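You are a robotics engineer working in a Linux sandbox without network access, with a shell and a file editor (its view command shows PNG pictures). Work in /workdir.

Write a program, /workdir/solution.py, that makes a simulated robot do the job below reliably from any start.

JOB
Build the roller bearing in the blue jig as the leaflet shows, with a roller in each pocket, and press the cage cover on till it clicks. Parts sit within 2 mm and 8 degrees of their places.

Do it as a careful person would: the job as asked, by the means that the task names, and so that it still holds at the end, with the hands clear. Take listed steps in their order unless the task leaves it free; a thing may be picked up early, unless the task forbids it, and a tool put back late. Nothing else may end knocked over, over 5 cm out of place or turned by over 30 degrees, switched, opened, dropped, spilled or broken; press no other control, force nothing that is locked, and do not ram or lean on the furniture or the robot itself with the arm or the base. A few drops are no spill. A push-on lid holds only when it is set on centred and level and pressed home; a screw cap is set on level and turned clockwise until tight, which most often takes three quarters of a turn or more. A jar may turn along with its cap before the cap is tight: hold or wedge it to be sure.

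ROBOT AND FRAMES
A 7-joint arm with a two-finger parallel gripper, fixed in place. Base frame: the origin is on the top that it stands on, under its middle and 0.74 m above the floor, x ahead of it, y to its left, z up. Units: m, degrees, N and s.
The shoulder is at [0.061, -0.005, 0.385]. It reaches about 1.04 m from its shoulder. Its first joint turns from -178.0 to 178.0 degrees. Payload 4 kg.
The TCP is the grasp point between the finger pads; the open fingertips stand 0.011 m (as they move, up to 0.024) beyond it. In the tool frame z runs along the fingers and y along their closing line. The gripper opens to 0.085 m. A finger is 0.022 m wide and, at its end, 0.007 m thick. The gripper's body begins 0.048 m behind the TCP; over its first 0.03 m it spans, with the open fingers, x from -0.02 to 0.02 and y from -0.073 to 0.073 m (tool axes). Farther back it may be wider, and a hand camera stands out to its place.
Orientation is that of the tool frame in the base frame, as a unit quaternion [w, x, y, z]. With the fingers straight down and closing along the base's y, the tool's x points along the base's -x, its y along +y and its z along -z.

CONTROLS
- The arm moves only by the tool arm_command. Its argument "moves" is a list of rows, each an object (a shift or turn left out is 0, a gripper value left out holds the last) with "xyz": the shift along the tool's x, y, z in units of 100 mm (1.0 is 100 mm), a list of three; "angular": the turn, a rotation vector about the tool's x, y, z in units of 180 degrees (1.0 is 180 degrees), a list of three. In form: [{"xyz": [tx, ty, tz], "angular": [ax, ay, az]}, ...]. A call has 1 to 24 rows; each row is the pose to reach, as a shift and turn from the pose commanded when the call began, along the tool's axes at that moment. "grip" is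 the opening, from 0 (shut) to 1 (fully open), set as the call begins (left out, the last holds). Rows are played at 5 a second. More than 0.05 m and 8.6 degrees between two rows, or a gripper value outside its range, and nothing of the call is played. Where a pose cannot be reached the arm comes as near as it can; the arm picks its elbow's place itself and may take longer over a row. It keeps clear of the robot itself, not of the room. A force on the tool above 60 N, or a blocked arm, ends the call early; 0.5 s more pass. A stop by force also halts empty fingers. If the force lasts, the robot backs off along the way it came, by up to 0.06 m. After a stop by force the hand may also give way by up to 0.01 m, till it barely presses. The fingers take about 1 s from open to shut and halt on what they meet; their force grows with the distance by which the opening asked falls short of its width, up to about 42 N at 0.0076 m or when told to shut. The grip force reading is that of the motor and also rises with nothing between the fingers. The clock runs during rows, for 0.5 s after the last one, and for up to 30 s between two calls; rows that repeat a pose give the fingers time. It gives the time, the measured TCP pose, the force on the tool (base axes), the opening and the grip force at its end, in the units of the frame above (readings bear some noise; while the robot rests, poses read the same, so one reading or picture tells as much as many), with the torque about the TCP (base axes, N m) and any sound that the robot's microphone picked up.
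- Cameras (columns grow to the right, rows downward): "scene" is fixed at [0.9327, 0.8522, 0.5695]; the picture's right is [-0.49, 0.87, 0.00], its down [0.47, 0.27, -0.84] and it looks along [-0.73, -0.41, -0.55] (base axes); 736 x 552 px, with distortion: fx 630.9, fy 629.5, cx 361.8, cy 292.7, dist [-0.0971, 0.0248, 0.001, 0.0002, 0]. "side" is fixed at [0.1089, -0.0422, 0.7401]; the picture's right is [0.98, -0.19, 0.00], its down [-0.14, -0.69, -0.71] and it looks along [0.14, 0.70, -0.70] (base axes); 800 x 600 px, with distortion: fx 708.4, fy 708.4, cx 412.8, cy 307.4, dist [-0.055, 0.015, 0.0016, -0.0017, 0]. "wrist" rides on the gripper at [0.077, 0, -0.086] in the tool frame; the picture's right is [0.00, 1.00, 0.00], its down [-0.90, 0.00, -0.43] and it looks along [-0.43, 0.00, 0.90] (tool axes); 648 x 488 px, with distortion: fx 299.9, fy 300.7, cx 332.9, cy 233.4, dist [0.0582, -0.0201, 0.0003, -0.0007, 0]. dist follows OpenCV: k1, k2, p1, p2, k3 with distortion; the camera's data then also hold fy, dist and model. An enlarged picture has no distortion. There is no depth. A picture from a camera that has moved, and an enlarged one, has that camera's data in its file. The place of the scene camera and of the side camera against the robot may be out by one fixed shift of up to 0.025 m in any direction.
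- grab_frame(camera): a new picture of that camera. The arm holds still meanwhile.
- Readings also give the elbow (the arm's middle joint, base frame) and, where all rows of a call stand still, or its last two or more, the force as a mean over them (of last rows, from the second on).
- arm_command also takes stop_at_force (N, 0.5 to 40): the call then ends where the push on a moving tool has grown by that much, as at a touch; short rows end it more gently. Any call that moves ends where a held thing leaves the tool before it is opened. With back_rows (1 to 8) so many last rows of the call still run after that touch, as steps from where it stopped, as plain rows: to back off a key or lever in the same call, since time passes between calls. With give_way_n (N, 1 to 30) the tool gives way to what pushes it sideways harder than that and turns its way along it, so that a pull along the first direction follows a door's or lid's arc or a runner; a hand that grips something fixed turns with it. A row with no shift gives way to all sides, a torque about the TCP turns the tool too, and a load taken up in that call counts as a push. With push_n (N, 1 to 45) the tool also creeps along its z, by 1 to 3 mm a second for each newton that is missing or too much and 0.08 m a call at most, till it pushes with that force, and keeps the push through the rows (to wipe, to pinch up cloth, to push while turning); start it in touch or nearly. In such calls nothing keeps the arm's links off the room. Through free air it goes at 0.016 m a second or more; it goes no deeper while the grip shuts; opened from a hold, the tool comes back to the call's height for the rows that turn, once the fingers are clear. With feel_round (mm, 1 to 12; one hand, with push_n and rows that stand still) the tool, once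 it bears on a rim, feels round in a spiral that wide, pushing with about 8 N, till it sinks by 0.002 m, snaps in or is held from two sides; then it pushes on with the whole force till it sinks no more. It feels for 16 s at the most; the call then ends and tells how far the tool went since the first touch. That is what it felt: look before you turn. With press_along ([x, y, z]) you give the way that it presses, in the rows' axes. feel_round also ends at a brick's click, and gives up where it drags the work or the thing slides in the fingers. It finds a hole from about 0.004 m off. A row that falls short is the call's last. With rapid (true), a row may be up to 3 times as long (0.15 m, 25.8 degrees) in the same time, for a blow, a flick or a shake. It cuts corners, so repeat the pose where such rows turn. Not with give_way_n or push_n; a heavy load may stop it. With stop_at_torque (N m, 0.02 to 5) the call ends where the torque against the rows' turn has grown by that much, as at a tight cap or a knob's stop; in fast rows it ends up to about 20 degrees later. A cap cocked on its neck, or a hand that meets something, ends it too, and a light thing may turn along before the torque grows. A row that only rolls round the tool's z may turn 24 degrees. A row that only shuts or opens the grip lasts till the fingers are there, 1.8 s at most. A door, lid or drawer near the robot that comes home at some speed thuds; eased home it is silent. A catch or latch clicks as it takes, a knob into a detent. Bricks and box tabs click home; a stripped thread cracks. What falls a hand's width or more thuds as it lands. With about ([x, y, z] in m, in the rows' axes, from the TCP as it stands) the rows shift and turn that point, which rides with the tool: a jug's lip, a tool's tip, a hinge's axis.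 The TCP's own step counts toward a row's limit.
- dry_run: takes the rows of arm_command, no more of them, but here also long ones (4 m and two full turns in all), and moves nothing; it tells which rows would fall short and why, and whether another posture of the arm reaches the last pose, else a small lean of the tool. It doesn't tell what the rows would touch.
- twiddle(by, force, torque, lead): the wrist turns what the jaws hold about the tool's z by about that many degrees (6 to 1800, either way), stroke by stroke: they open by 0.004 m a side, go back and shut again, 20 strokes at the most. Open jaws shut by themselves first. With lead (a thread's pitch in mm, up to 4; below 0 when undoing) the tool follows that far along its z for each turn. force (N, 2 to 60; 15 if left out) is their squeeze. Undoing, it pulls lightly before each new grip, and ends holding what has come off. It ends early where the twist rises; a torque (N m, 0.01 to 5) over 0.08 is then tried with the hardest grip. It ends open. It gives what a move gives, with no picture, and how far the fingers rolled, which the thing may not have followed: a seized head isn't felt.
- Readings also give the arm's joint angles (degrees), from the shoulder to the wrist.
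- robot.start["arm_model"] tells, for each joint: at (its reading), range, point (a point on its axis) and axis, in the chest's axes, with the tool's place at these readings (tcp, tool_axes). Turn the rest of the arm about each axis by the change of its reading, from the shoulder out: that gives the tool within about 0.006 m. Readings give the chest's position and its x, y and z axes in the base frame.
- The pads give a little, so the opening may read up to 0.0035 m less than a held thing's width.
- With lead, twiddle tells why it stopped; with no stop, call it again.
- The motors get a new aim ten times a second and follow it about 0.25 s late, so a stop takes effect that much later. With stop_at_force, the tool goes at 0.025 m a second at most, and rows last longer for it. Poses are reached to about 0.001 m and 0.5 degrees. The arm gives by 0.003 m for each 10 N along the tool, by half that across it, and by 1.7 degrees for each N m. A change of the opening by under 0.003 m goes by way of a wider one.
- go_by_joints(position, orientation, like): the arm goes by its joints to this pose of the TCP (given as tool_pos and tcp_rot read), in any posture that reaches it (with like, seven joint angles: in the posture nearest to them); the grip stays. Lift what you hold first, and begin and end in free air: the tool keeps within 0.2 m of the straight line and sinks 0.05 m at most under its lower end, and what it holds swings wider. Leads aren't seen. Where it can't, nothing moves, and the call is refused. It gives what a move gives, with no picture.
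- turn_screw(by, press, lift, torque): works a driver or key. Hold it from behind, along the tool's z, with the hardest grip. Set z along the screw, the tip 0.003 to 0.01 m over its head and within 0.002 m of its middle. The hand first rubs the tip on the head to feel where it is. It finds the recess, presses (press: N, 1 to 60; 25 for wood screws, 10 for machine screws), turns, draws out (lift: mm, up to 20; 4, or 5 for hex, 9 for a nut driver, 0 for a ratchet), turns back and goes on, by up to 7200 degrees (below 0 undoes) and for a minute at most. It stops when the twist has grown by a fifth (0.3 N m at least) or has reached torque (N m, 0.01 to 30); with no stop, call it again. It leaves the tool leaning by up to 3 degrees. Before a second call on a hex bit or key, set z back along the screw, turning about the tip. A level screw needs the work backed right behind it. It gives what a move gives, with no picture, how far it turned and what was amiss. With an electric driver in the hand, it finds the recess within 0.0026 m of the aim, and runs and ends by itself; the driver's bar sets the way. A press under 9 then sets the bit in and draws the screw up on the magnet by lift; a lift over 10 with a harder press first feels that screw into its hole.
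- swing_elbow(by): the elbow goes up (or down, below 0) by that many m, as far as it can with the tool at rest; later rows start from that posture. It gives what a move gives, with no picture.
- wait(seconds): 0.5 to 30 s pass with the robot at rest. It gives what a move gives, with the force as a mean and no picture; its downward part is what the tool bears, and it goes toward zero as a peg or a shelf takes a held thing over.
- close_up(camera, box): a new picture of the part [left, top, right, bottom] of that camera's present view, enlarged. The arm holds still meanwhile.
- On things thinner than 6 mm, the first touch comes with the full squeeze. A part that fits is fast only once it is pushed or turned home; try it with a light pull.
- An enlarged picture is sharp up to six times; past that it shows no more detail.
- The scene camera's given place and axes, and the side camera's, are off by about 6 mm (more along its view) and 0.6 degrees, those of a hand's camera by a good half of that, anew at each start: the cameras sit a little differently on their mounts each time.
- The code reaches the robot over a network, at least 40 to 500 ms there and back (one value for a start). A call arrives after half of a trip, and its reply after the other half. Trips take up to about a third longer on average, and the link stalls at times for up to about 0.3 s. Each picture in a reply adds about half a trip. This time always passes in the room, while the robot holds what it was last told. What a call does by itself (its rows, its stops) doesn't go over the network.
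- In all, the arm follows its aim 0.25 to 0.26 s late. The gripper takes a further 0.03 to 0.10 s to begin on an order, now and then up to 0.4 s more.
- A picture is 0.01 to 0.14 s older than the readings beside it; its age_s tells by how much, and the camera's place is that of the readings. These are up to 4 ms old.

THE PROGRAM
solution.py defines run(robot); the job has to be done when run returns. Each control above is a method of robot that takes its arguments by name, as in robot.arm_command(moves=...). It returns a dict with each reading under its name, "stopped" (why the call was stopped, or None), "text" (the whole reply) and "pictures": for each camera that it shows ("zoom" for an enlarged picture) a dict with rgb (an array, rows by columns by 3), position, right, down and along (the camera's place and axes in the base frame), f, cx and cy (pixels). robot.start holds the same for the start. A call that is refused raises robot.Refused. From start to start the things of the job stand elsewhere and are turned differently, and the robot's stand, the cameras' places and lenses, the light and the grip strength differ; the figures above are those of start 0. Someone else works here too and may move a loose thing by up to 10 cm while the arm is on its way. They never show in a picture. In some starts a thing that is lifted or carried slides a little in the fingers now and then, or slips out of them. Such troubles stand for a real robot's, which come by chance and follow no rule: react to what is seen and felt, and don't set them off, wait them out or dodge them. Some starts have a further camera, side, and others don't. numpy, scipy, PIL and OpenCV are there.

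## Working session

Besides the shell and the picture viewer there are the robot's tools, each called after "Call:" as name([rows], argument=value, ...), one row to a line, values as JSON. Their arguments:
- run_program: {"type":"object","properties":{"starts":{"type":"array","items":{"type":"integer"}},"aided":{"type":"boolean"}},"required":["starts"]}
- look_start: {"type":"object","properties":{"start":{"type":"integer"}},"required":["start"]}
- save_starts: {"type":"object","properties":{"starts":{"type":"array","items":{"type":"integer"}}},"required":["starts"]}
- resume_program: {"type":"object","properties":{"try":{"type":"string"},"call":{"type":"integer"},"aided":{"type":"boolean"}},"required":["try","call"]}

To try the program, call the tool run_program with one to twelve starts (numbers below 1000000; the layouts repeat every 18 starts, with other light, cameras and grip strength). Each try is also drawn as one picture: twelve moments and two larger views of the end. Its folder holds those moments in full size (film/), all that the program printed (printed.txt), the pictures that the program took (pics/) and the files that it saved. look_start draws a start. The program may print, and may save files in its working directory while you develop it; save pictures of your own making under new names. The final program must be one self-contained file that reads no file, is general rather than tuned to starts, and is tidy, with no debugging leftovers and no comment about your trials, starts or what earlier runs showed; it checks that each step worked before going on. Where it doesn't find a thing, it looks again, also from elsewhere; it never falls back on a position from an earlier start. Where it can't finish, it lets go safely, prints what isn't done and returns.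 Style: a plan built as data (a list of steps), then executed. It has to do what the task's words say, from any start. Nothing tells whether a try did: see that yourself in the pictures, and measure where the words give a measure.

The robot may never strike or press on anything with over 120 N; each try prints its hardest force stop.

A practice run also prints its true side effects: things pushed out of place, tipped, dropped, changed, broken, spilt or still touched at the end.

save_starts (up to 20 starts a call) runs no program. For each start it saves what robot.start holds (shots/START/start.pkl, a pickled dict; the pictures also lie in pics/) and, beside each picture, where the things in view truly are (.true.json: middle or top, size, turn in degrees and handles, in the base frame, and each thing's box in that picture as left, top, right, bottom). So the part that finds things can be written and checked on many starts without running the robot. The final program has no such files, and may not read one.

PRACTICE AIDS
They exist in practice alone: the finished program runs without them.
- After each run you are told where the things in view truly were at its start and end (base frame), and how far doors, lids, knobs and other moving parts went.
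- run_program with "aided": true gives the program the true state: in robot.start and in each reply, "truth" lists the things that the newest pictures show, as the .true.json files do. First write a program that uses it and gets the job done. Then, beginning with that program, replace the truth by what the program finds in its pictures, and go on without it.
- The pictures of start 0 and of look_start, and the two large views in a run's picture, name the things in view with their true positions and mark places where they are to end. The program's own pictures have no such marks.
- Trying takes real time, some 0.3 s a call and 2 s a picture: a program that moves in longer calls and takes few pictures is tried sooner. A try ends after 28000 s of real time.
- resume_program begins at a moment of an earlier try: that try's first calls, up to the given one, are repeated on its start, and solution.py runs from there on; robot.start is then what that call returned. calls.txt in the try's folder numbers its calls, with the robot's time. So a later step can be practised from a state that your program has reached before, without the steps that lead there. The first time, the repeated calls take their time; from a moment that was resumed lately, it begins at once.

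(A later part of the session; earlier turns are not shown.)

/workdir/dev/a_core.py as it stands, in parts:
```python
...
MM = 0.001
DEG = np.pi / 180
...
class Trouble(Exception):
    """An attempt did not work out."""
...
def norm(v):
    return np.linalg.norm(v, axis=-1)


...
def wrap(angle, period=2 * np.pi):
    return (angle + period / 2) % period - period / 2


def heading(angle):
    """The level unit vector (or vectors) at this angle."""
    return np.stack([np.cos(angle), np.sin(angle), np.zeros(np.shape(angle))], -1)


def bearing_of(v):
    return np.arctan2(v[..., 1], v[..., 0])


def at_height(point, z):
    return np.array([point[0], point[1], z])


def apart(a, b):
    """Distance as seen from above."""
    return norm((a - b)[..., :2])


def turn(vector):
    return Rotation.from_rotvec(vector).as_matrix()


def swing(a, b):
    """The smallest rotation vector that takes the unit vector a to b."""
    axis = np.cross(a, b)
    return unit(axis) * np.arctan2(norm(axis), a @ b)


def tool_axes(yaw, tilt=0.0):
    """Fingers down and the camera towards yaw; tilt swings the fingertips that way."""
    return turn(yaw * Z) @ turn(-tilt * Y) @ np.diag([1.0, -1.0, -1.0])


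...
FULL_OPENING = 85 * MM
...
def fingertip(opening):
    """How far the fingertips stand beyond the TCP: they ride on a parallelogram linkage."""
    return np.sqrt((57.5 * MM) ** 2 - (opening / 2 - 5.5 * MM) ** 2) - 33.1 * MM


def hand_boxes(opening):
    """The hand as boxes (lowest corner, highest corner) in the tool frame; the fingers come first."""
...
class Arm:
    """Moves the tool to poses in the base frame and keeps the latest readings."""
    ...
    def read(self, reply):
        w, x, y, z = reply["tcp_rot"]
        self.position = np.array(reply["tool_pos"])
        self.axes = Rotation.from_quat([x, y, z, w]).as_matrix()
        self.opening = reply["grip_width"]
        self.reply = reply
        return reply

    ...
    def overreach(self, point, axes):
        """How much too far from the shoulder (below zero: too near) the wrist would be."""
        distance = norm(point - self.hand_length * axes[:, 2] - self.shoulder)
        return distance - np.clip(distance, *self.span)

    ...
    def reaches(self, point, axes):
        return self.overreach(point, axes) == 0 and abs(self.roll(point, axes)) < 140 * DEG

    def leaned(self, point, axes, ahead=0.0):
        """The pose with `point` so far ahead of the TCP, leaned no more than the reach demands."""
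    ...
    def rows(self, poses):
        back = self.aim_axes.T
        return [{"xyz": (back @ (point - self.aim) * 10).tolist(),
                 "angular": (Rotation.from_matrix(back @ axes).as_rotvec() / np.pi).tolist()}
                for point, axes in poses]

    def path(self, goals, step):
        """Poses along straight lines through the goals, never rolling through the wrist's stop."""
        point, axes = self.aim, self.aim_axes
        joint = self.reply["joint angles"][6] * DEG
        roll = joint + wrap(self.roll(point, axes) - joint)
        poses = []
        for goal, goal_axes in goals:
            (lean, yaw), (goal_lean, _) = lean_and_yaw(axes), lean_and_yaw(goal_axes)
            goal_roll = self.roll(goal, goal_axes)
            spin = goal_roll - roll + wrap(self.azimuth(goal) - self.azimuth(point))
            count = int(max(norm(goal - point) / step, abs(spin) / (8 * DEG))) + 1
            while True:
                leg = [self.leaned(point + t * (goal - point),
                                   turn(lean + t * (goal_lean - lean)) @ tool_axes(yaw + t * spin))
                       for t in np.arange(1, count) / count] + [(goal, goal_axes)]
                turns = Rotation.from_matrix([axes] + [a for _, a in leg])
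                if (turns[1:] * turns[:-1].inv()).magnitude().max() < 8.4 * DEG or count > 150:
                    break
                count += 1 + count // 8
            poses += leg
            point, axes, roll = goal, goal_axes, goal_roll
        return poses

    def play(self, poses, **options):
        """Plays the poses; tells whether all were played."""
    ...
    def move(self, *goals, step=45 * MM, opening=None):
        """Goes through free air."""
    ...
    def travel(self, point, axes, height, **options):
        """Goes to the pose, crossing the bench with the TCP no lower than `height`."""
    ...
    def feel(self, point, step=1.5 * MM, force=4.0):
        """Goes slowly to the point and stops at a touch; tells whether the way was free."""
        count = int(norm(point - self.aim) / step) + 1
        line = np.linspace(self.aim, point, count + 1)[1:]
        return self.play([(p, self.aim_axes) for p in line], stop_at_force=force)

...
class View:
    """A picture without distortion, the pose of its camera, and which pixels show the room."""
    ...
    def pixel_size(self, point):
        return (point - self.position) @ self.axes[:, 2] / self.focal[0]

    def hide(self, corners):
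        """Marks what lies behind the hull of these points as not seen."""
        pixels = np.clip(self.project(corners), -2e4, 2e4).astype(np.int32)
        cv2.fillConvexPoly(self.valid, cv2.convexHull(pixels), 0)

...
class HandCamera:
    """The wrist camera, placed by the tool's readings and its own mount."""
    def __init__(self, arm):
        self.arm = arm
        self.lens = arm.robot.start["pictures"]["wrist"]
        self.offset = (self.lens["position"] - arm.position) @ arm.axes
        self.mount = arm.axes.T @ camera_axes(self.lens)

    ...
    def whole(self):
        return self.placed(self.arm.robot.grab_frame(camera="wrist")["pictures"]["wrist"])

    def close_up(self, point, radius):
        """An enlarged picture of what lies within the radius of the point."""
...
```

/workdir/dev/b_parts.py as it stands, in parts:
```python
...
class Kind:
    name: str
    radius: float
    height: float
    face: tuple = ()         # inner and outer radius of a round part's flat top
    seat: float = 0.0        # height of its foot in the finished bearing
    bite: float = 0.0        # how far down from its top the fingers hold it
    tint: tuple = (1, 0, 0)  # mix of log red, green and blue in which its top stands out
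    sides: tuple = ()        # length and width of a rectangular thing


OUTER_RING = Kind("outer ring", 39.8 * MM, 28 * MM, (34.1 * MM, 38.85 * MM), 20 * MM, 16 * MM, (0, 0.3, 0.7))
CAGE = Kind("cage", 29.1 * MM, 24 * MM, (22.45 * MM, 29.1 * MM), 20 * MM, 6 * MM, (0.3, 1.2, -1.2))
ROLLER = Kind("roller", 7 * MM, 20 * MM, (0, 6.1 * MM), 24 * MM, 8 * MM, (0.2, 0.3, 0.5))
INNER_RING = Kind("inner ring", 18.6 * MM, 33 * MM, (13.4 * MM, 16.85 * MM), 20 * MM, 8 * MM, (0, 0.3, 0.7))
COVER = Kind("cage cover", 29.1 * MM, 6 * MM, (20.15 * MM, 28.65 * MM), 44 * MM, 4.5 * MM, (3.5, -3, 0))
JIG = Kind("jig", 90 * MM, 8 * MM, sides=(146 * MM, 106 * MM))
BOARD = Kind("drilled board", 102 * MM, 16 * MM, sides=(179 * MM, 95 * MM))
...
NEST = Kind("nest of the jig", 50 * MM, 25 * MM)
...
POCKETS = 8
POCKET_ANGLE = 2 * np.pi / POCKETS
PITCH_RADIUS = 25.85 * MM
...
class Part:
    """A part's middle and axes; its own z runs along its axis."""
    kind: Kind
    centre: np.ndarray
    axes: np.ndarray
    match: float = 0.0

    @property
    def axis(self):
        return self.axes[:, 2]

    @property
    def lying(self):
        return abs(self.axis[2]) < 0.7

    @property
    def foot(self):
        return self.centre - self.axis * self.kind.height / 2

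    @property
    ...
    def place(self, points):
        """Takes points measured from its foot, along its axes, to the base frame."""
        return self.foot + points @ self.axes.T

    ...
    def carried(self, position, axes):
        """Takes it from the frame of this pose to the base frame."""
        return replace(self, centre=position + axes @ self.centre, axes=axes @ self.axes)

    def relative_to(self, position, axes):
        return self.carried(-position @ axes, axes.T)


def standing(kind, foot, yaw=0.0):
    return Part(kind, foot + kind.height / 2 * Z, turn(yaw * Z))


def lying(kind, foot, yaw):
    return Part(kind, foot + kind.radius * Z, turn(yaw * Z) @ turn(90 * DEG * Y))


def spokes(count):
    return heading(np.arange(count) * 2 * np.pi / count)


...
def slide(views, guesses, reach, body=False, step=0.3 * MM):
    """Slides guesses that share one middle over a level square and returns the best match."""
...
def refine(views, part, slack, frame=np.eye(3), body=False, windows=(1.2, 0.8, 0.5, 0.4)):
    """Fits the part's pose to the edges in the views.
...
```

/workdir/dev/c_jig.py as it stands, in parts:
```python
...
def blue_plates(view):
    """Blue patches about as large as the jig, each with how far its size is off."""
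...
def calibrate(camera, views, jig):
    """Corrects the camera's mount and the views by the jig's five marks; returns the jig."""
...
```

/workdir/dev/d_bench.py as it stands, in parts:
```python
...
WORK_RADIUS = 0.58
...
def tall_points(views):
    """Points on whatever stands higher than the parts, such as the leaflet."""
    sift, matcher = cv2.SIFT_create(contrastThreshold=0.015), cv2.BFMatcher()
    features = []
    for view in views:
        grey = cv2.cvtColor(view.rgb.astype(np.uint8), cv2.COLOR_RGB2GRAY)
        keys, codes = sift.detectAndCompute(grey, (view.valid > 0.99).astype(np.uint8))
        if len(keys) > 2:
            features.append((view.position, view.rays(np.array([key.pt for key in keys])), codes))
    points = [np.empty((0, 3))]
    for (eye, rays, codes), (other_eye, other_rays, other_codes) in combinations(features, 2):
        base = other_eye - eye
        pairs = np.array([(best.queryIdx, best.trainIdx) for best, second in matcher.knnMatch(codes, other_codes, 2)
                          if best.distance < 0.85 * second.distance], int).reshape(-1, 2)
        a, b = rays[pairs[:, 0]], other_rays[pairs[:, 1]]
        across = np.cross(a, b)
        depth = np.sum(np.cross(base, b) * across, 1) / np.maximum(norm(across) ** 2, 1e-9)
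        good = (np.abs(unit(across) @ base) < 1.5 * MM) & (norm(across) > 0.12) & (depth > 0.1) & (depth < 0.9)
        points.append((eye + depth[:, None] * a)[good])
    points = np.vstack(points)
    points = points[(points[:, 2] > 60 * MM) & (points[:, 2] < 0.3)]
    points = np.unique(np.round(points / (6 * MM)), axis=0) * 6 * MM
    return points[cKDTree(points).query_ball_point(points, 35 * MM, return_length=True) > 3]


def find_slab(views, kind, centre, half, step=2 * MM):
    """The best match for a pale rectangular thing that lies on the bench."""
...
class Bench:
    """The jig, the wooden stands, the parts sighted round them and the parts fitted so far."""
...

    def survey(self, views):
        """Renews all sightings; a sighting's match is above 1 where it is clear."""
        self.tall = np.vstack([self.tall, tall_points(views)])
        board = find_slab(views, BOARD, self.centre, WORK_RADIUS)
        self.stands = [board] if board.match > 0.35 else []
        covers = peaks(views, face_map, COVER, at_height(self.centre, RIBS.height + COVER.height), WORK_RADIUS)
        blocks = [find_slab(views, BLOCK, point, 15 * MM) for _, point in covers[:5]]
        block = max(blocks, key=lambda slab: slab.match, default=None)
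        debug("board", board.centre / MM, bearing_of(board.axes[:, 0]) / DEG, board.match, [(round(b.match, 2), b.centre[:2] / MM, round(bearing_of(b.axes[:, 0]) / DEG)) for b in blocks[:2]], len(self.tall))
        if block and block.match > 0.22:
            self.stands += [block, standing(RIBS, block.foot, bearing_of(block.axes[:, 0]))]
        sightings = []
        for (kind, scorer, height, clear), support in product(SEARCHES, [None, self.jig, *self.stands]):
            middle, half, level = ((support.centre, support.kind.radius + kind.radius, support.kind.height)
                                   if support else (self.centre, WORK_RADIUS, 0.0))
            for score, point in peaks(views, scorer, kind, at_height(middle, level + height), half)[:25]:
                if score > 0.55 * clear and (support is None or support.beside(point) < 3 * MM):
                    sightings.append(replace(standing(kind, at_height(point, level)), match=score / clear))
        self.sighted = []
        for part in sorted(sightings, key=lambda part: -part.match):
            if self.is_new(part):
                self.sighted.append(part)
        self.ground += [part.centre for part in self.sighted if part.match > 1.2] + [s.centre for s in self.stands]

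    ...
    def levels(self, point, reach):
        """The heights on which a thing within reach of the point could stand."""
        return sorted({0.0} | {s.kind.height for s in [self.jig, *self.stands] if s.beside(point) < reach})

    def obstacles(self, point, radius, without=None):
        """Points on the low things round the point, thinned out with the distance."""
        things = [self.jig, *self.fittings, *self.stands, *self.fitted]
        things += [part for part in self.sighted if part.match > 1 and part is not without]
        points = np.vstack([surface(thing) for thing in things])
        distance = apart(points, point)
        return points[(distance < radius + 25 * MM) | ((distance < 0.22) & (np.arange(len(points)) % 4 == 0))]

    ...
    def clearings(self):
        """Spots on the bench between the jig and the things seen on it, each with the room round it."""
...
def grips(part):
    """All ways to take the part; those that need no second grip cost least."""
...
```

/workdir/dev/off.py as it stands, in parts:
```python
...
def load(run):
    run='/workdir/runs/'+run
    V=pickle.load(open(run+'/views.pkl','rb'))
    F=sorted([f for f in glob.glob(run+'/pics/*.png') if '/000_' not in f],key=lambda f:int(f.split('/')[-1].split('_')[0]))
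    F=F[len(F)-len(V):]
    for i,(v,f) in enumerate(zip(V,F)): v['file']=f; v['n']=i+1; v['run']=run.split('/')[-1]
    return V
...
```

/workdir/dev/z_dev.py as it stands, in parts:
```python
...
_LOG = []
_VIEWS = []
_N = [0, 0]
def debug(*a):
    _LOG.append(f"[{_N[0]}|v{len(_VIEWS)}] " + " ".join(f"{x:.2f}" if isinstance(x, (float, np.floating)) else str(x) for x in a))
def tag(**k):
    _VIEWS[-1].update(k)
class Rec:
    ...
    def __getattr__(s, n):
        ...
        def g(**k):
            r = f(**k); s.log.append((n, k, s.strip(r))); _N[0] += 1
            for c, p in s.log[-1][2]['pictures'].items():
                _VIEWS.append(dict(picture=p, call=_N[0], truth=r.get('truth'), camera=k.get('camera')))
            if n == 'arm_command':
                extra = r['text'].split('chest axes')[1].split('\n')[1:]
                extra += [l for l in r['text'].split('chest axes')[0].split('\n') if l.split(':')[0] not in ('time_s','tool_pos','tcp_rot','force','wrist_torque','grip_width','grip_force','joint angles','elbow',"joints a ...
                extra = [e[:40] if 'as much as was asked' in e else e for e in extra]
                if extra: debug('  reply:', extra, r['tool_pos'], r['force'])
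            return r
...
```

View /tmp/a.png

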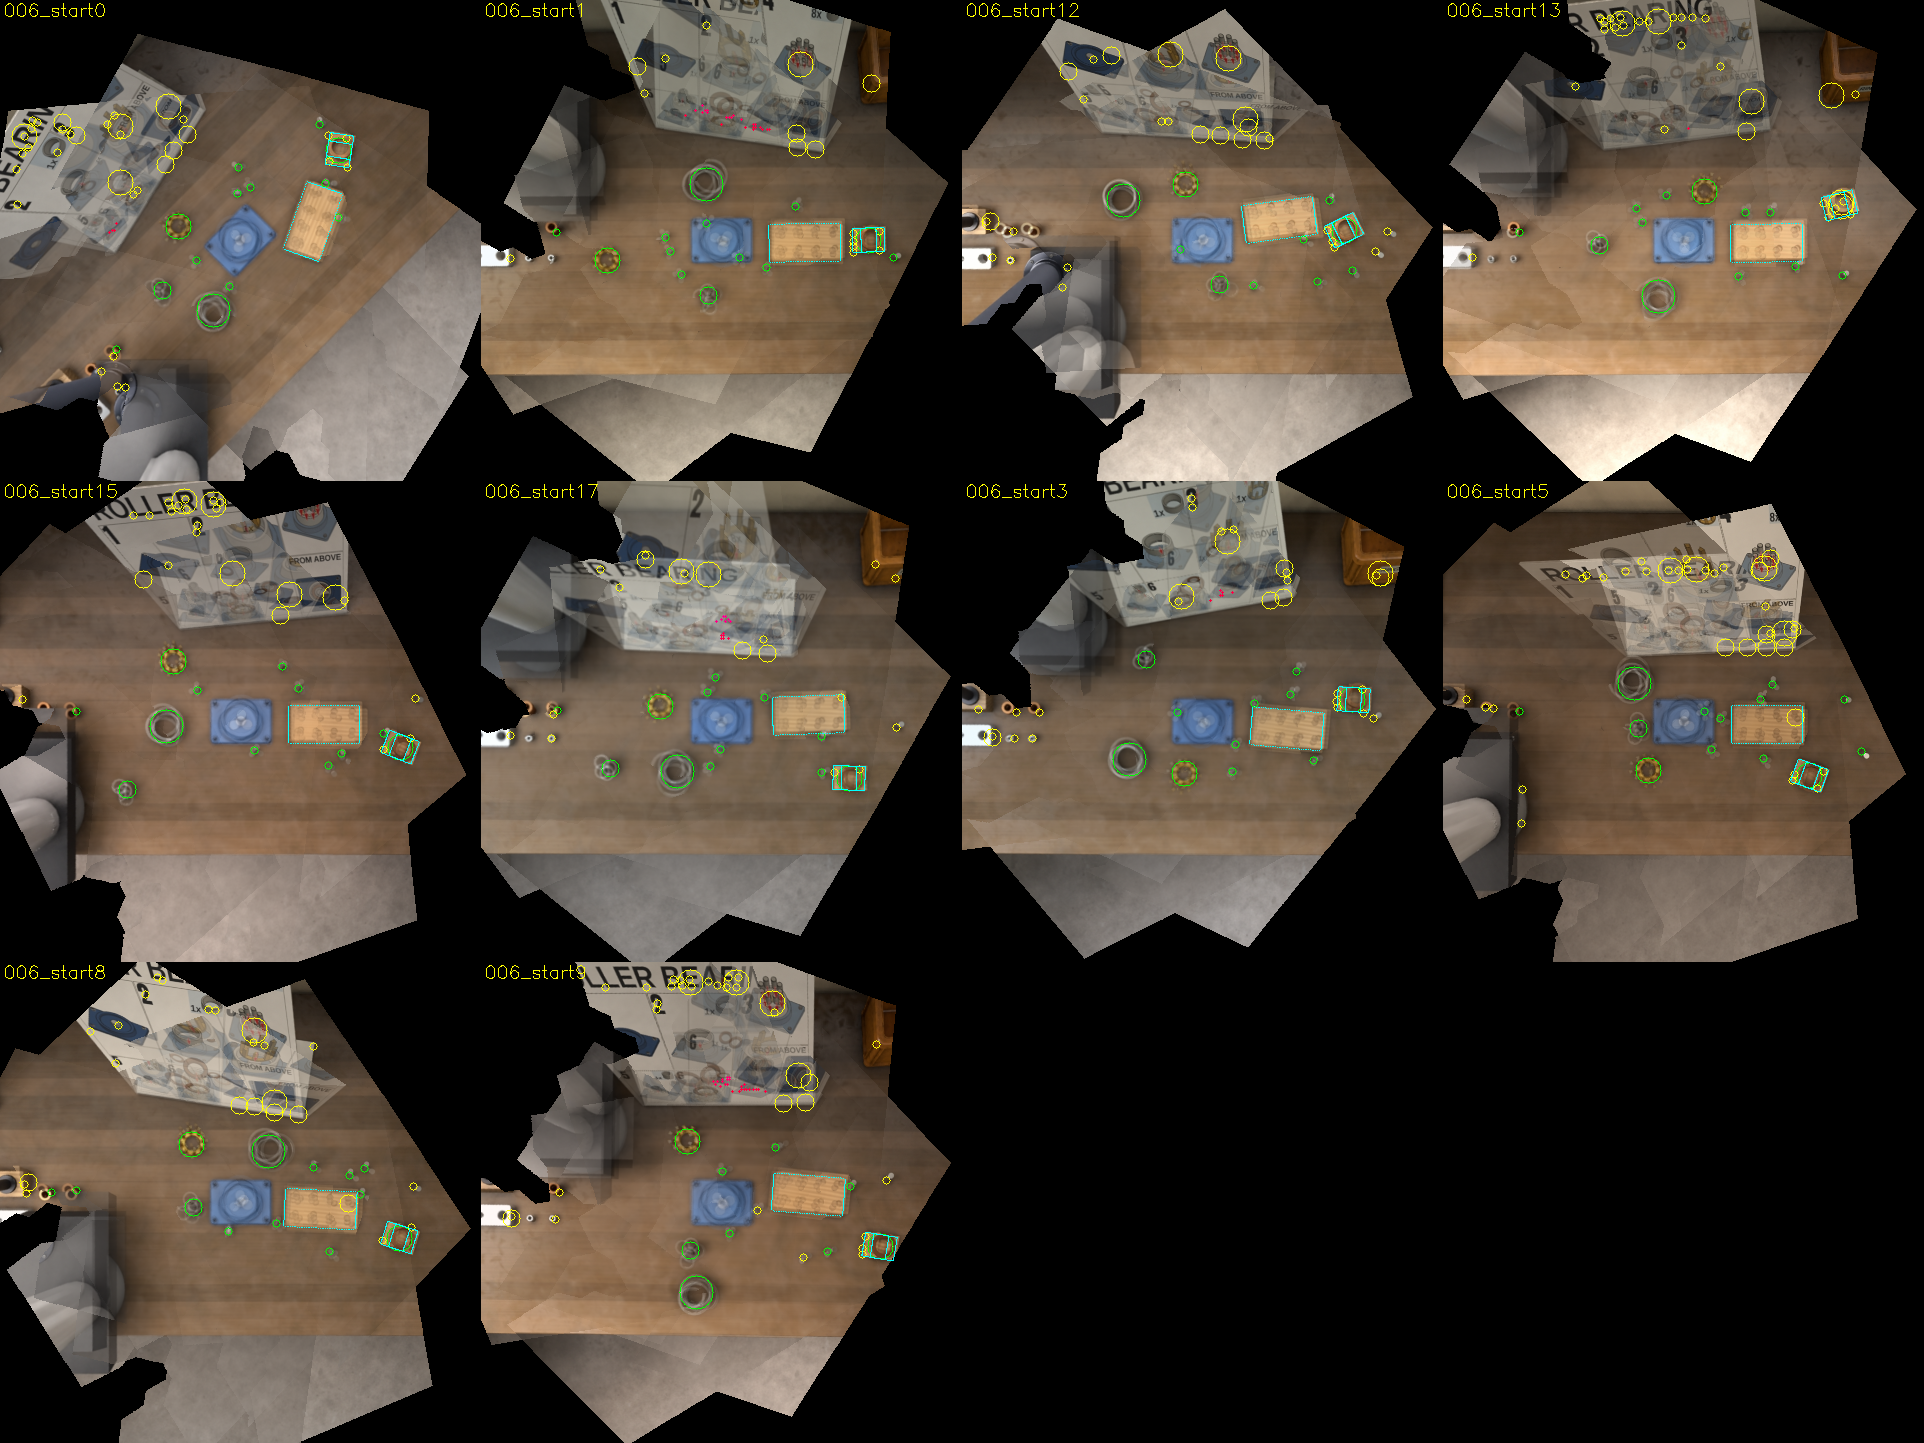

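```bash
cd /workdir; python3 - <<'E'
import re
p='dev/b_parts.py'; s=open(p).read()
s=s.replace('''    tint: tuple = (1, 0, 0)''','''    sink: float = 0.0        # how far it may sink into its seat after the fingers let go
    tint: tuple = (1, 0, 0)''')
s=s.replace("20 * MM, 16 * MM, (0, 0.3, 0.7))","20 * MM, 16 * MM, 0.5 * MM, (0, 0.3, 0.7))")
s=s.replace("20 * MM, 6 * MM, (0.3, 1.2, -1.2))","20 * MM, 6 * MM, 12 * MM, (0.3, 1.2, -1.2))")
s=s.replace("24 * MM, 8 * MM, (0.2, 0.3, 0.5))","24 * MM, 8 * MM, 15 * MM, (0.2, 0.3, 0.5))")
s=s.replace("20 * MM, 8 * MM, (0, 0.3, 0.7))","20 * MM, 8 * MM, 8 * MM, (0, 0.3, 0.7))")
s=s.replace("44 * MM, 4.5 * MM, (3.5, -3, 0))","44 * MM, 4.5 * MM, 5 * MM, (3.5, -3, 0))")
open(p,'w').write(s)
p='dev/d_bench.py'; s=open(p).read()
s=s.replace('''        base = other_eye - eye
''','''        base = other_eye - eye
        if norm(base) > 0.15:
            continue
''')
s=s.replace("(norm(across) > 0.12)","(norm(across) > 0.08)")
s=s.replace('''        board = find_slab(views, BOARD''','''        for view, point in product(views, self.tall):
            if view.pixel_size(point) > 0.2 * MM:
                view.hide(point + 20 * MM * spokes(8) @ view.axes.T)
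        board = find_slab(views, BOARD''')
s=s.replace('''key=lambda part: -part.match):
            if self.is_new''','''key=lambda part: -part.match - (part.kind is CAGE and part.match > 1)):
            if self.is_new''')
open(p,'w').write(s)
E
cat > dev/e_task.py <<'E'


# ---------------------------------------------------------------- the work

LOOKOUT = 0.32        # height of the TCP for views of the whole bench
CRUISE = 0.11         # height of the TCP on the way from one thing to the next
STANDOFF = 45 * MM    # from here the hand goes straight in along its fingers
SQUEEZE = 8 * MM
# Views of the jig for the calibration: roll and tilt in degrees, distance and sideways shift.
JIG_VIEWS = ((0, 0, 0.2, 0.1), (0, 0, 0.13, -0.1), (90, 0, 0.13, 0.08), (90, 0, 0.045, 0), (30, -15, 0.085, -0.05),
             (-30, 22, 0.1, 0.06), (-90, 0, 0.045, 0), (-90, 0, 0.13, -0.08))


class Fitter:
    """Carries out the steps of the plan."""

    def __init__(self, robot):
        self.robot = robot
        self.arm = Arm(robot)
        self.camera = HandCamera(self.arm)
        self.bench = None
        self.held = None      # the part in the fingers, in the tool frame
        self.width = 0.0      # its width between them
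        self.setbacks = []    # sightings with which an attempt has failed

    # ---- looking

    def overview(self, point, side=0.0):
        arm = self.arm
        azimuth = arm.azimuth(point)
        point = at_height(arm.shoulder, 0.0) + np.clip(apart(point, arm.shoulder), 0.25, 0.9) * heading(azimuth)
        position, axes = arm.leaned(point, tool_axes(azimuth, 12 * DEG), LOOKOUT)
        pose = arm.leaned(at_height(position + side * axes[:, 1], LOOKOUT), axes)
        arm.travel(*pose, LOOKOUT, opening=FULL_OPENING)
        return self.camera.whole()

    def look_twice(self, point, radius, ahead, sides):
        """Enlarged pictures of the point from two places; shifts count towards the jig."""
        arm = self.arm
        position, axes = arm.leaned(point, tool_axes(arm.azimuth(point)), ahead)
        across = axes[:, 1] * np.copysign(1, axes[:, 1] @ (self.bench.centre - point))
        views = []
        for side in sides:
            arm.travel(*arm.leaned(position + side * across, axes), CRUISE, opening=FULL_OPENING)
            views.append(self.camera.close_up(point, radius))
        return views

    def find_jig(self):
        arm = self.arm
        plates = [plate for picture in self.robot.start["pictures"].values() for plate in blue_plates(View(picture))]
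        spots = [jig.foot for _, jig in sorted(plates, key=lambda plate: plate[0])[:1]]
        spots += [arm.shoulder + 0.45 * heading(arm.azimuth(arm.aim) + by * DEG) for by in (0, 40, -40)]
        for spot in spots:
            plates = blue_plates(self.overview(spot))
            if plates and plates[0][0] < 0.3:
                break
        else:
            raise Trouble("no blue jig is in view")
        jig, views = plates[0][1], []
        for roll, tilt, ahead, side in JIG_VIEWS:
            axes = tool_axes(arm.azimuth(jig.foot) + roll * DEG, tilt * DEG)
            arm.move(arm.leaned(at_height(jig.foot, 20 * MM) + side * axes[:, 1], axes, ahead))
            views.append(self.camera.close_up(at_height(jig.foot, 10 * MM), 95 * MM))
            tag(kind='calib', jig=(jig.foot, bearing_of(jig.axes[:, 0])))
        self.bench = Bench(calibrate(self.camera, views, jig))

    def survey(self):
        bench = self.bench
        outward = self.arm.azimuth(bench.centre)
        along = heading(outward + wrap(bench.yaw - outward, np.pi))
        spots = [bench.centre, bench.centre + 0.42 * along, *(bench.centre + 0.27 * spokes(6) @ turn(-outward * Z))]
        views = []
        for spot, side in product(spots, (-0.03, 0.03)):
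            views.append(self.overview(spot, side))
            tag(kind='survey', jig=(bench.centre, bench.yaw))
        self.arm.move(self.arm.leaned(at_height(bench.centre, LOOKOUT), tool_axes(outward)))
        bench.survey(views)
        debug("sighted", [(p.kind.name, round(float(p.match), 2), (p.foot / MM).round().tolist()) for p in bench.sighted[:18]])

    def examine(self, sighting):
        """Measures a sighted part from close by; None if no such part is there."""
        kind, spot = sighting.kind, sighting.foot
        reach = 14 * MM
        views = self.look_twice(sighting.centre, kind.radius + 28 * MM, 0.1, (0.06, 0.0))
        found = []
        for level in self.bench.levels(spot, reach):
            foot = at_height(spot, level)
            yaws = np.arange(0, 45, 3) * DEG if kind is CAGE else [0.0]
            found.append(slide(views, [standing(kind, foot, yaw) for yaw in yaws], reach))
            if kind in (ROLLER, INNER_RING):
                found.append(slide(views, [lying(kind, foot, yaw * DEG) for yaw in range(0, 180, 6)], reach, True))
        part = max(found, key=lambda part: part.match)
        debug("examine", kind.name, [round(float(p.match), 2) for p in found])
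        if part.match < 0.3:
            return None
        part = on_its_level(views, part)
        debug("examined", part)
        return part if part.match > 0.3 else None

    def find(self, kind):
        """The part of this kind that is next to be taken."""
        bench = self.bench

        def promise(sighting):
            failures = sum(other.kind is kind and apart(other.centre, sighting.centre) < 15 * MM
                           for other in self.setbacks)
            return min(sighting.match, 1.2) - apart(sighting.centre, bench.middle) - 0.35 * failures

        sighting = max((part for part in bench.sighted if part.kind is kind), key=promise, default=None)
        if sighting is None:
            raise Trouble(f"no {kind.name} is in view")
        self.setbacks.append(sighting)
        part = self.examine(sighting)
        bench.sighted.remove(sighting)
        if part is None:
            raise Trouble(f"the {kind.name} is not where it was sighted")
        return part

    # ---- taking and setting down

    def best_pose(self, choices, obstacles):
        """Of (cost, pose, openings, result) choices, the result that is cheapest, within reach and clear."""
        arm, best, lowest = self.arm, None, np.inf
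        choices = [(cost + 0.3 * abs(arm.roll(*pose)), pose, *rest) for cost, pose, *rest in choices
                   if arm.overreach(*pose) == 0]
        for cost, (position, axes), openings, result in sorted(choices, key=lambda choice: choice[0]):
            if cost >= lowest:
                break
            way = [(position - back * axes[:, 2], axes) for back in (STANDOFF, 0.3 * STANDOFF, 0.0)]
            if not all(arm.reaches(*pose) for pose in way):
                continue
            room = min(self.bench.room(obstacles, *pose, openings) for pose in way)
            cost += 2.5 * max(4 - room / MM, 0)
            if room > MM and cost < lowest and arm.can_follow(way):
                best, lowest = result, cost
        debug("best pose", lowest, best)
        return best

    def take(self, part):
        """Grips the part and lifts it."""
        arm, kind = self.arm, part.kind
        choices = [(grip.cost, grip.pose(part), (grip.width, grip.opening), grip) for grip in grips(part)]
        grip = self.best_pose(choices, self.bench.obstacles(part.centre, kind.radius))
        if grip is None:
            raise Trouble(f"the hand cannot get at the {kind.name}")
        position, axes = grip.pose(part)
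        arm.travel(position - STANDOFF * axes[:, 2], axes, CRUISE, opening=grip.opening)
        part = on_its_level([self.camera.close_up(part.centre, kind.radius + 15 * MM)], part)
        debug("last look", part)
        if part.match < 0.3:
            raise Trouble(f"the {kind.name} is no longer where it was")
        position, _ = grip.pose(part)
        arm.feel(position - 0.6 * STANDOFF * axes[:, 2], step=5 * MM)
        arm.feel(position, step=2.5 * MM)
        if norm(arm.position - position) > 2.5 * MM:
            raise Trouble(f"the fingers met something beside the {kind.name}")
        self.width = grip.width
        arm.grip(grip.width - SQUEEZE)
        self.held = part.relative_to(arm.position, arm.axes)
        debug("gripped", arm.opening / MM, arm.reply["grip_force"], (arm.position - position) / MM, self.held.centre / MM, arm.reply["force"])
        if not self.holding():
            raise Trouble(f"the fingers missed the {kind.name}")
        part = replace(part, centre=part.centre - self.held.centre[1] * arm.axes[:, 1])
        part = on_its_level([self.camera.close_up(part.centre, kind.radius + 12 * MM)], part)
        debug("in grip", part)
        self.held = part.relative_to(arm.position, arm.axes)
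        tag(kind='hand', held=(kind.name, self.held.centre, self.held.axes))
        lifted = arm.aim + 6 * MM * Z
        arm.move((lifted, axes), (lifted - 0.7 * STANDOFF * axes[:, 2], axes), step=10 * MM)

    def holding(self):
        return self.held is not None and -4.5 * MM < self.arm.opening - self.width < 2 * MM

    def measure_held(self):
        """Measures the part anew in the fingers, where it may have slid."""
        arm, kind = self.arm, self.held.kind
        if not self.holding():
            raise Trouble(f"the {kind.name} has left the fingers")
        part = self.held.carried(arm.position, arm.axes)
        view = self.camera.close_up(part.centre, kind.radius + 12 * MM)
        tag(kind='hand', held=(kind.name, self.held.centre, self.held.axes))
        still = refine([view], part, (0.1, 0.3, 0.1, 0.2, 0.2, 0.5), arm.axes, kind is ROLLER)
        slid = refine([view], part, (3, 0.3, 3, 0.2, 8, 0.5), arm.axes, kind is ROLLER)
        debug("held", arm.opening / MM, self.held.centre / MM, [((p.centre - part.centre) @ arm.axes / MM, swing(part.axis, p.axis) @ arm.axes / DEG, round(float(p.match), 2)) for p in (still, slid)], still)
        self.held = still.relative_to(arm.position, arm.axes)

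    def upright_pose(self, foot, yaw):
        """The tool pose, with the camera towards yaw, at which the held part stands on this point."""
        down = self.held.axis * np.copysign(1, self.held.axis[2])
        axes = tool_axes(yaw) @ turn(swing(down, Z))
        return foot + self.held.kind.height / 2 * Z - axes @ self.held.centre, axes

    def release(self, gap=7 * MM):
        """Opens the fingers a little and draws them back."""
        arm = self.arm
        arm.grip(self.width + gap)
        self.held = None
        arm.move((arm.aim - STANDOFF * arm.aim_axes[:, 2], arm.aim_axes), step=10 * MM)

    def park(self):
        """Stands the held part on a free spot where it can be gripped from straight above."""
        arm, bench, kind = self.arm, self.bench, self.held.kind
        spots, rooms = bench.clearings()
        choices = []
        for spot, room in zip(spots, rooms):
            if room > kind.radius + 22 * MM and 0.3 < apart(spot, arm.shoulder) < 0.66:
                cost = 2 * apart(spot, arm.aim) + 60 * max(kind.radius + 45 * MM - room, 0)
                for roll in (0, 45, -45, 90, -90):
                    pose = self.upright_pose(spot, arm.azimuth(spot) + roll * DEG)
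                    choices.append((cost, pose, (self.width, min(self.width + 9 * MM, FULL_OPENING)), (spot, roll)))
        choice = self.best_pose(choices, bench.obstacles(bench.centre, WORK_RADIUS))
        if choice is None:
            raise Trouble(f"there is no free spot for the {kind.name}")
        spot, roll = choice
        yaw = arm.azimuth(spot) + roll * DEG
        arm.travel(*self.upright_pose(spot + 15 * MM * Z, yaw), CRUISE)
        self.measure_held()
        arm.move(self.upright_pose(spot + 4 * MM * Z, yaw))
        arm.feel(self.upright_pose(spot - 3 * MM * Z, yaw)[0], step=0.6 * MM, force=2.5)
        debug("parked", self.held.carried(arm.position, arm.axes).centre / MM, spot / MM)
        self.release()
        return replace(standing(kind, spot), match=2.0)

    # ---- fitting

    def seat_of(self, kind, pocket):
        """Where the part belongs."""
        bench = self.bench
        if kind is not ROLLER:
            return standing(kind, at_height(bench.centre, kind.seat), bench.yaw)
        cage = next(part for part in bench.fitted if part.kind is CAGE)
        return standing(kind, at_height(cage.place(PITCH_RADIUS * heading(pocket * POCKET_ANGLE)), kind.seat))

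    def shortfall(self):
        """How far over its seat the held part still is when the fingers are down on the rim."""
        kind = self.held.kind
        position, axes = self.upright_pose(kind.seat * Z, 0.0)
        lowest = position[2] + (hand_boxes(self.width)[:2] * axes[2]).min(1).sum(1).min()
        rim = NEST.height if kind is OUTER_RING else OUTER_RING.seat + OUTER_RING.height
        return rim + 0.5 * MM - lowest

    def insert(self, seat):
        """Lowers the held part into its seat and lets go."""
        arm, bench, kind = self.arm, self.bench, seat.kind
        azimuth = arm.azimuth(seat.centre)

        def pose(height):
            yaw = azimuth
            if kind is ROLLER:
                yaw += wrap(bearing_of(seat.centre - bench.centre) - azimuth, np.pi)
            elif kind is CAGE:
                axes = self.upright_pose(seat.foot, azimuth)[1]
                yaw += wrap(bench.yaw - bearing_of(axes @ self.held.axes[:, 0]), POCKET_ANGLE)
            return self.upright_pose(at_height(seat.foot, height), yaw)

        top = max(thing.centre[2] + thing.half_height for thing in bench.fittings + bench.fitted)
        depth = kind.seat + max(self.shortfall(), 0.0)
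        arm.travel(*pose(top + 15 * MM), CRUISE)
        self.measure_held()
        arm.move(pose(top + 3 * MM), step=6 * MM)
        debug("over", (arm.position - pose(top + 3 * MM)[0]) / MM)
        self.camera.close_up(at_height(seat.foot, top), kind.radius + 20 * MM)
        arm.feel(pose(depth - MM)[0], force=5)
        debug("lowered", (arm.position - pose(depth)[0]) / MM, arm.reply["force"], (depth - kind.seat) / MM)
        if arm.position[2] > pose(depth)[0][2] + 1.5 * MM:
            arm.play([(arm.aim, arm.aim_axes)] * 2, push_n=8, feel_round=3)
            debug("felt round", (arm.position - pose(depth)[0]) / MM, arm.reply["force"])
        if arm.position[2] > pose(depth)[0][2] + 1.5 * MM:
            raise Trouble(f"the {kind.name} does not go in")
        self.release()

    def inspect(self, parts):
        """Measures parts in the jig from two sides."""
        views = self.look_twice(at_height(self.bench.centre, 45 * MM), 46 * MM, 65 * MM, (-0.05, 0.05))
        found = [refine(views, part, (2, 2, 2, 3, 3, 5), windows=(2, 1.2, 0.8, 0.5, 0.4)) for part in parts]
        for part in found: debug("inspect", part, (part.centre - self.bench.centre) / MM)
        return found

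    def fit(self, kind, pocket=0):
        bench = self.bench
        seat = self.seat_of(kind, pocket)
        part = self.find(kind)
        for _ in range(3):
            self.take(part)
            if not part.lying and self.shortfall() < kind.sink:
                break
            part = self.examine(self.park())
            if part is None:
                raise Trouble(f"the {kind.name} is not where it was set down")
        else:
            raise Trouble(f"the {kind.name} cannot be gripped by its top")
        self.insert(seat)
        cages = [part for part in bench.fitted if part.kind is CAGE and kind is ROLLER]
        part, *again = self.inspect([seat] + cages)
        if cages:
            bench.fitted[1] = again[0]
        bench.fitted.append(part)

    def press_cover(self):
        arm, bench = self.arm, self.bench
        opening = 42 * MM
        top = COVER.seat + COVER.height + fingertip(opening)
        axes = tool_axes(arm.azimuth(bench.centre))
        arm.travel(at_height(bench.centre, top + 12 * MM), axes, CRUISE, opening=opening)
        arm.feel(at_height(bench.centre, top - 2 * MM), step=MM)
        debug("touch", (arm.position[2] - top) / MM)
        for force in (15, 25, 35, 45):
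            arm.play([(arm.aim, arm.aim_axes)] * 8, push_n=force)
            debug("press", force, (arm.position[2] - top) / MM, arm.reply["force"], list(arm.reply))
            if "click" in arm.reply["text"]:
                break
        arm.move((at_height(bench.centre, CRUISE), axes), step=10 * MM)
        self.inspect([bench.fitted[-1]])

    def recover(self):
        """Frees the hand after an attempt that failed."""
        arm = self.arm
        if not self.holding() and self.held:
            arm.grip(self.width + 7 * MM)
            self.held = None
        if arm.aim[2] < CRUISE - 10 * MM:
            arm.move((arm.aim - STANDOFF * arm.aim_axes[:, 2], arm.aim_axes), step=10 * MM)
        if self.held:
            self.park()

    def withdraw(self):
        self.arm.travel(*self.arm.leaned(at_height(self.arm.aim, 0.25), self.arm.aim_axes), CRUISE)


# ---------------------------------------------------------------- the plan

@dataclass(frozen=True)
class Step:
    name: str
    action: object
    arguments: tuple = ()


PLAN = [
    Step("find the jig", Fitter.find_jig),
    Step("find the parts", Fitter.survey),
    Step("set the outer ring in the jig", Fitter.fit, (OUTER_RING,)),
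    Step("set the cage in the outer ring", Fitter.fit, (CAGE,)),
    *(Step(f"put a roller in pocket {pocket + 1}", Fitter.fit, (ROLLER, pocket)) for pocket in range(POCKETS)),
    Step("set the inner ring between the rollers", Fitter.fit, (INNER_RING,)),
    Step("lay the cover on the cage", Fitter.fit, (COVER,)),
    Step("press the cover on till it clicks", Fitter.press_cover),
    Step("take the hand clear", Fitter.withdraw),
]


def run(robot):
    fitter = Fitter(robot)
    for step in PLAN:
        for attempt in range(3):
            try:
                debug("STEP", step.name, attempt)
                if attempt:
                    fitter.recover()
                    fitter.survey()
                step.action(fitter, *step.arguments)
                break
            except Trouble as trouble:
                debug("TROUBLE", trouble)
                print(step.name, trouble)
        else:
            return
E
python3 - <<'E'
p='/workdir/dev/a_core.py'; s=open(p).read()
s=s.replace('''    def path(self, goals, step):''','''    def can_follow(self, goals):
        """Asks the robot whether it could go through these poses from above."""
        above = self.leaned(at_height(goals[0][0], max(goals[0][0][2], self.aim[2])), goals[0][1])
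        poses = self.path([above], 0.1)[::-3][::-1] + goals
        reply = self.robot.dry_run(moves=self.rows(poses[-24:]))
        debug("dry", {k: v for k, v in reply.items() if k != "truth"})
        return True

    def path(self, goals, step):''')
open(p,'w').write(s)
p='/workdir/dev/z_dev.py'; s=open(p).read()
s=s.replace('''def debug(*a):
    _LOG.append(f"[{_N[0]}|v{len(_VIEWS)}] " + " ".join(f"{x:.2f}" if isinstance(x, (float, np.floating)) else str(x) for x in a))''','''_NM = {'outer ring': 'outer ring', 'cage': 'brass cage', 'roller': 'steel roller', 'inner ring': 'inner ring', 'cage cover': 'bronze cage cover'}
def _fmt(x):
    if isinstance(x, (float, np.floating)): return f"{x:.2f}"
    if isinstance(x, Part):
        s = f"<{x.kind.name} {x.centre / MM} " + (f"lying {bearing_of(x.axis) / DEG:.1f}" if x.lying else f"tilt {norm(x.axis[:2]) / DEG:.1f}") + (f" yaw {bearing_of(x.axes[:, 0]) / DEG % 45:.1f}" if x.kind is CAGE else "") + f" m {x.match:.2f}"
        T = [t for t in (_VIEWS[-1].get('truth') or []) if t['name'] == _NM.get(x.kind.name)]
        if T:
            t = min(T, key=lambda t: norm(np.array(t['centre']) - x.centre))
            s += f" err {((x.centre - t['centre']) / MM).round(1)}" + (f" tyaw {t.get('turn_deg', t.get('turn', 0)) % 45:.1f}" if x.kind is CAGE else "")
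        return s + ">"
    return str(x)
def debug(*a):
    _LOG.append(f"[{_N[0]}|v{len(_VIEWS)}] " + " ".join(_fmt(x) for x in a).replace('np.float64', '').replace('array', ''))''')
open(p,'w').write(s)
E
cat > build.sh <<'E'
cd /workdir; cat dev/a_core.py dev/b_parts.py dev/c_jig.py dev/d_bench.py dev/e_task.py dev/z_dev.py > solution.py; python3 -B -c "import solution"
E
sh build.sh; python3 -c "
import json; print(json.load(open('shots/1/pics/000_scene.true.json'))['things'][:30])" | cut -c1-900
```

```text
[{'name': 'outer ring', 'centre': [0.362, -0.042, 0.014], 'size': [0.079, 0.079, 0.028], 'yaw': 50.0, 'tilt': 0, 'foot_top_z': [0.0, 0.028], 'box': [235, 274, 287, 321]}, {'name': 'brass cage', 'centre': [0.115, -0.231, 0.012], 'size': [0.057, 0.057, 0.024], 'yaw': 0.0, 'tilt': 0, 'foot_top_z': [0.0, 0.024], 'box': [222, 449, 272, 502]}, {'name': 'steel roller', 'centre': [0.3, -0.267, 0.01], 'size': [0.014, 0.014, 0.02], 'yaw': 74.0, 'tilt': 0, 'foot_top_z': [0.0, 0.02], 'box': [351, 383, 361, 398]}, {'name': 'steel roller', 'centre': [0.446, -0.225, 0.018], 'size': [0.014, 0.014, 0.02], 'yaw': -124.0, 'tilt': 0, 'foot_top_z': [0.008, 0.028], 'box': [383, 304, 392, 318]}, {'name': 'steel roller', 'centre': [0.363, -0.14, 0.018], 'size': [0.014, 0.014, 0.02], 'yaw': -21.0, 'tilt': 0, 'foot_top_z': [0.008, 0.028], 'box': [305, 314, 315, 328]}, {'name': 'steel roller', 'centre': [0.512, -0
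```

```bash
cd /workdir; cat >> dev/b_parts.py <<'E'


def on_its_level(views, part):
    """Refines a resting part, which can only have moved along what it rests on."""
    return refine(views, part, (2, 2, 0.3, 0, 0, 5), body=part.lying, windows=(1.5, 0.8, 0.5, 0.4))
E
python3 - <<'E'
p='/workdir/dev/d_bench.py'; s=open(p).read()
s=s.replace('''    def survey(self, views):''','''    @property
    def middle(self):
        return np.mean([thing.centre for thing in [self.jig, *self.stands[:1]]], 0)

    def survey(self, views):''')
open(p,'w').write(s)
p='/workdir/dev/z_dev.py'; s=open(p).read()
s=s.replace("t.get('turn_deg', t.get('turn', 0))","t['yaw']").replace('''if x.kind is CAGE else "")
        return s''','''if x.kind is CAGE else "") + (f" ttilt {t['tilt']}" if t['tilt'] else "")
        return s''')
open(p,'w').write(s)
E
sh build.sh
```

```text
(no output)
```

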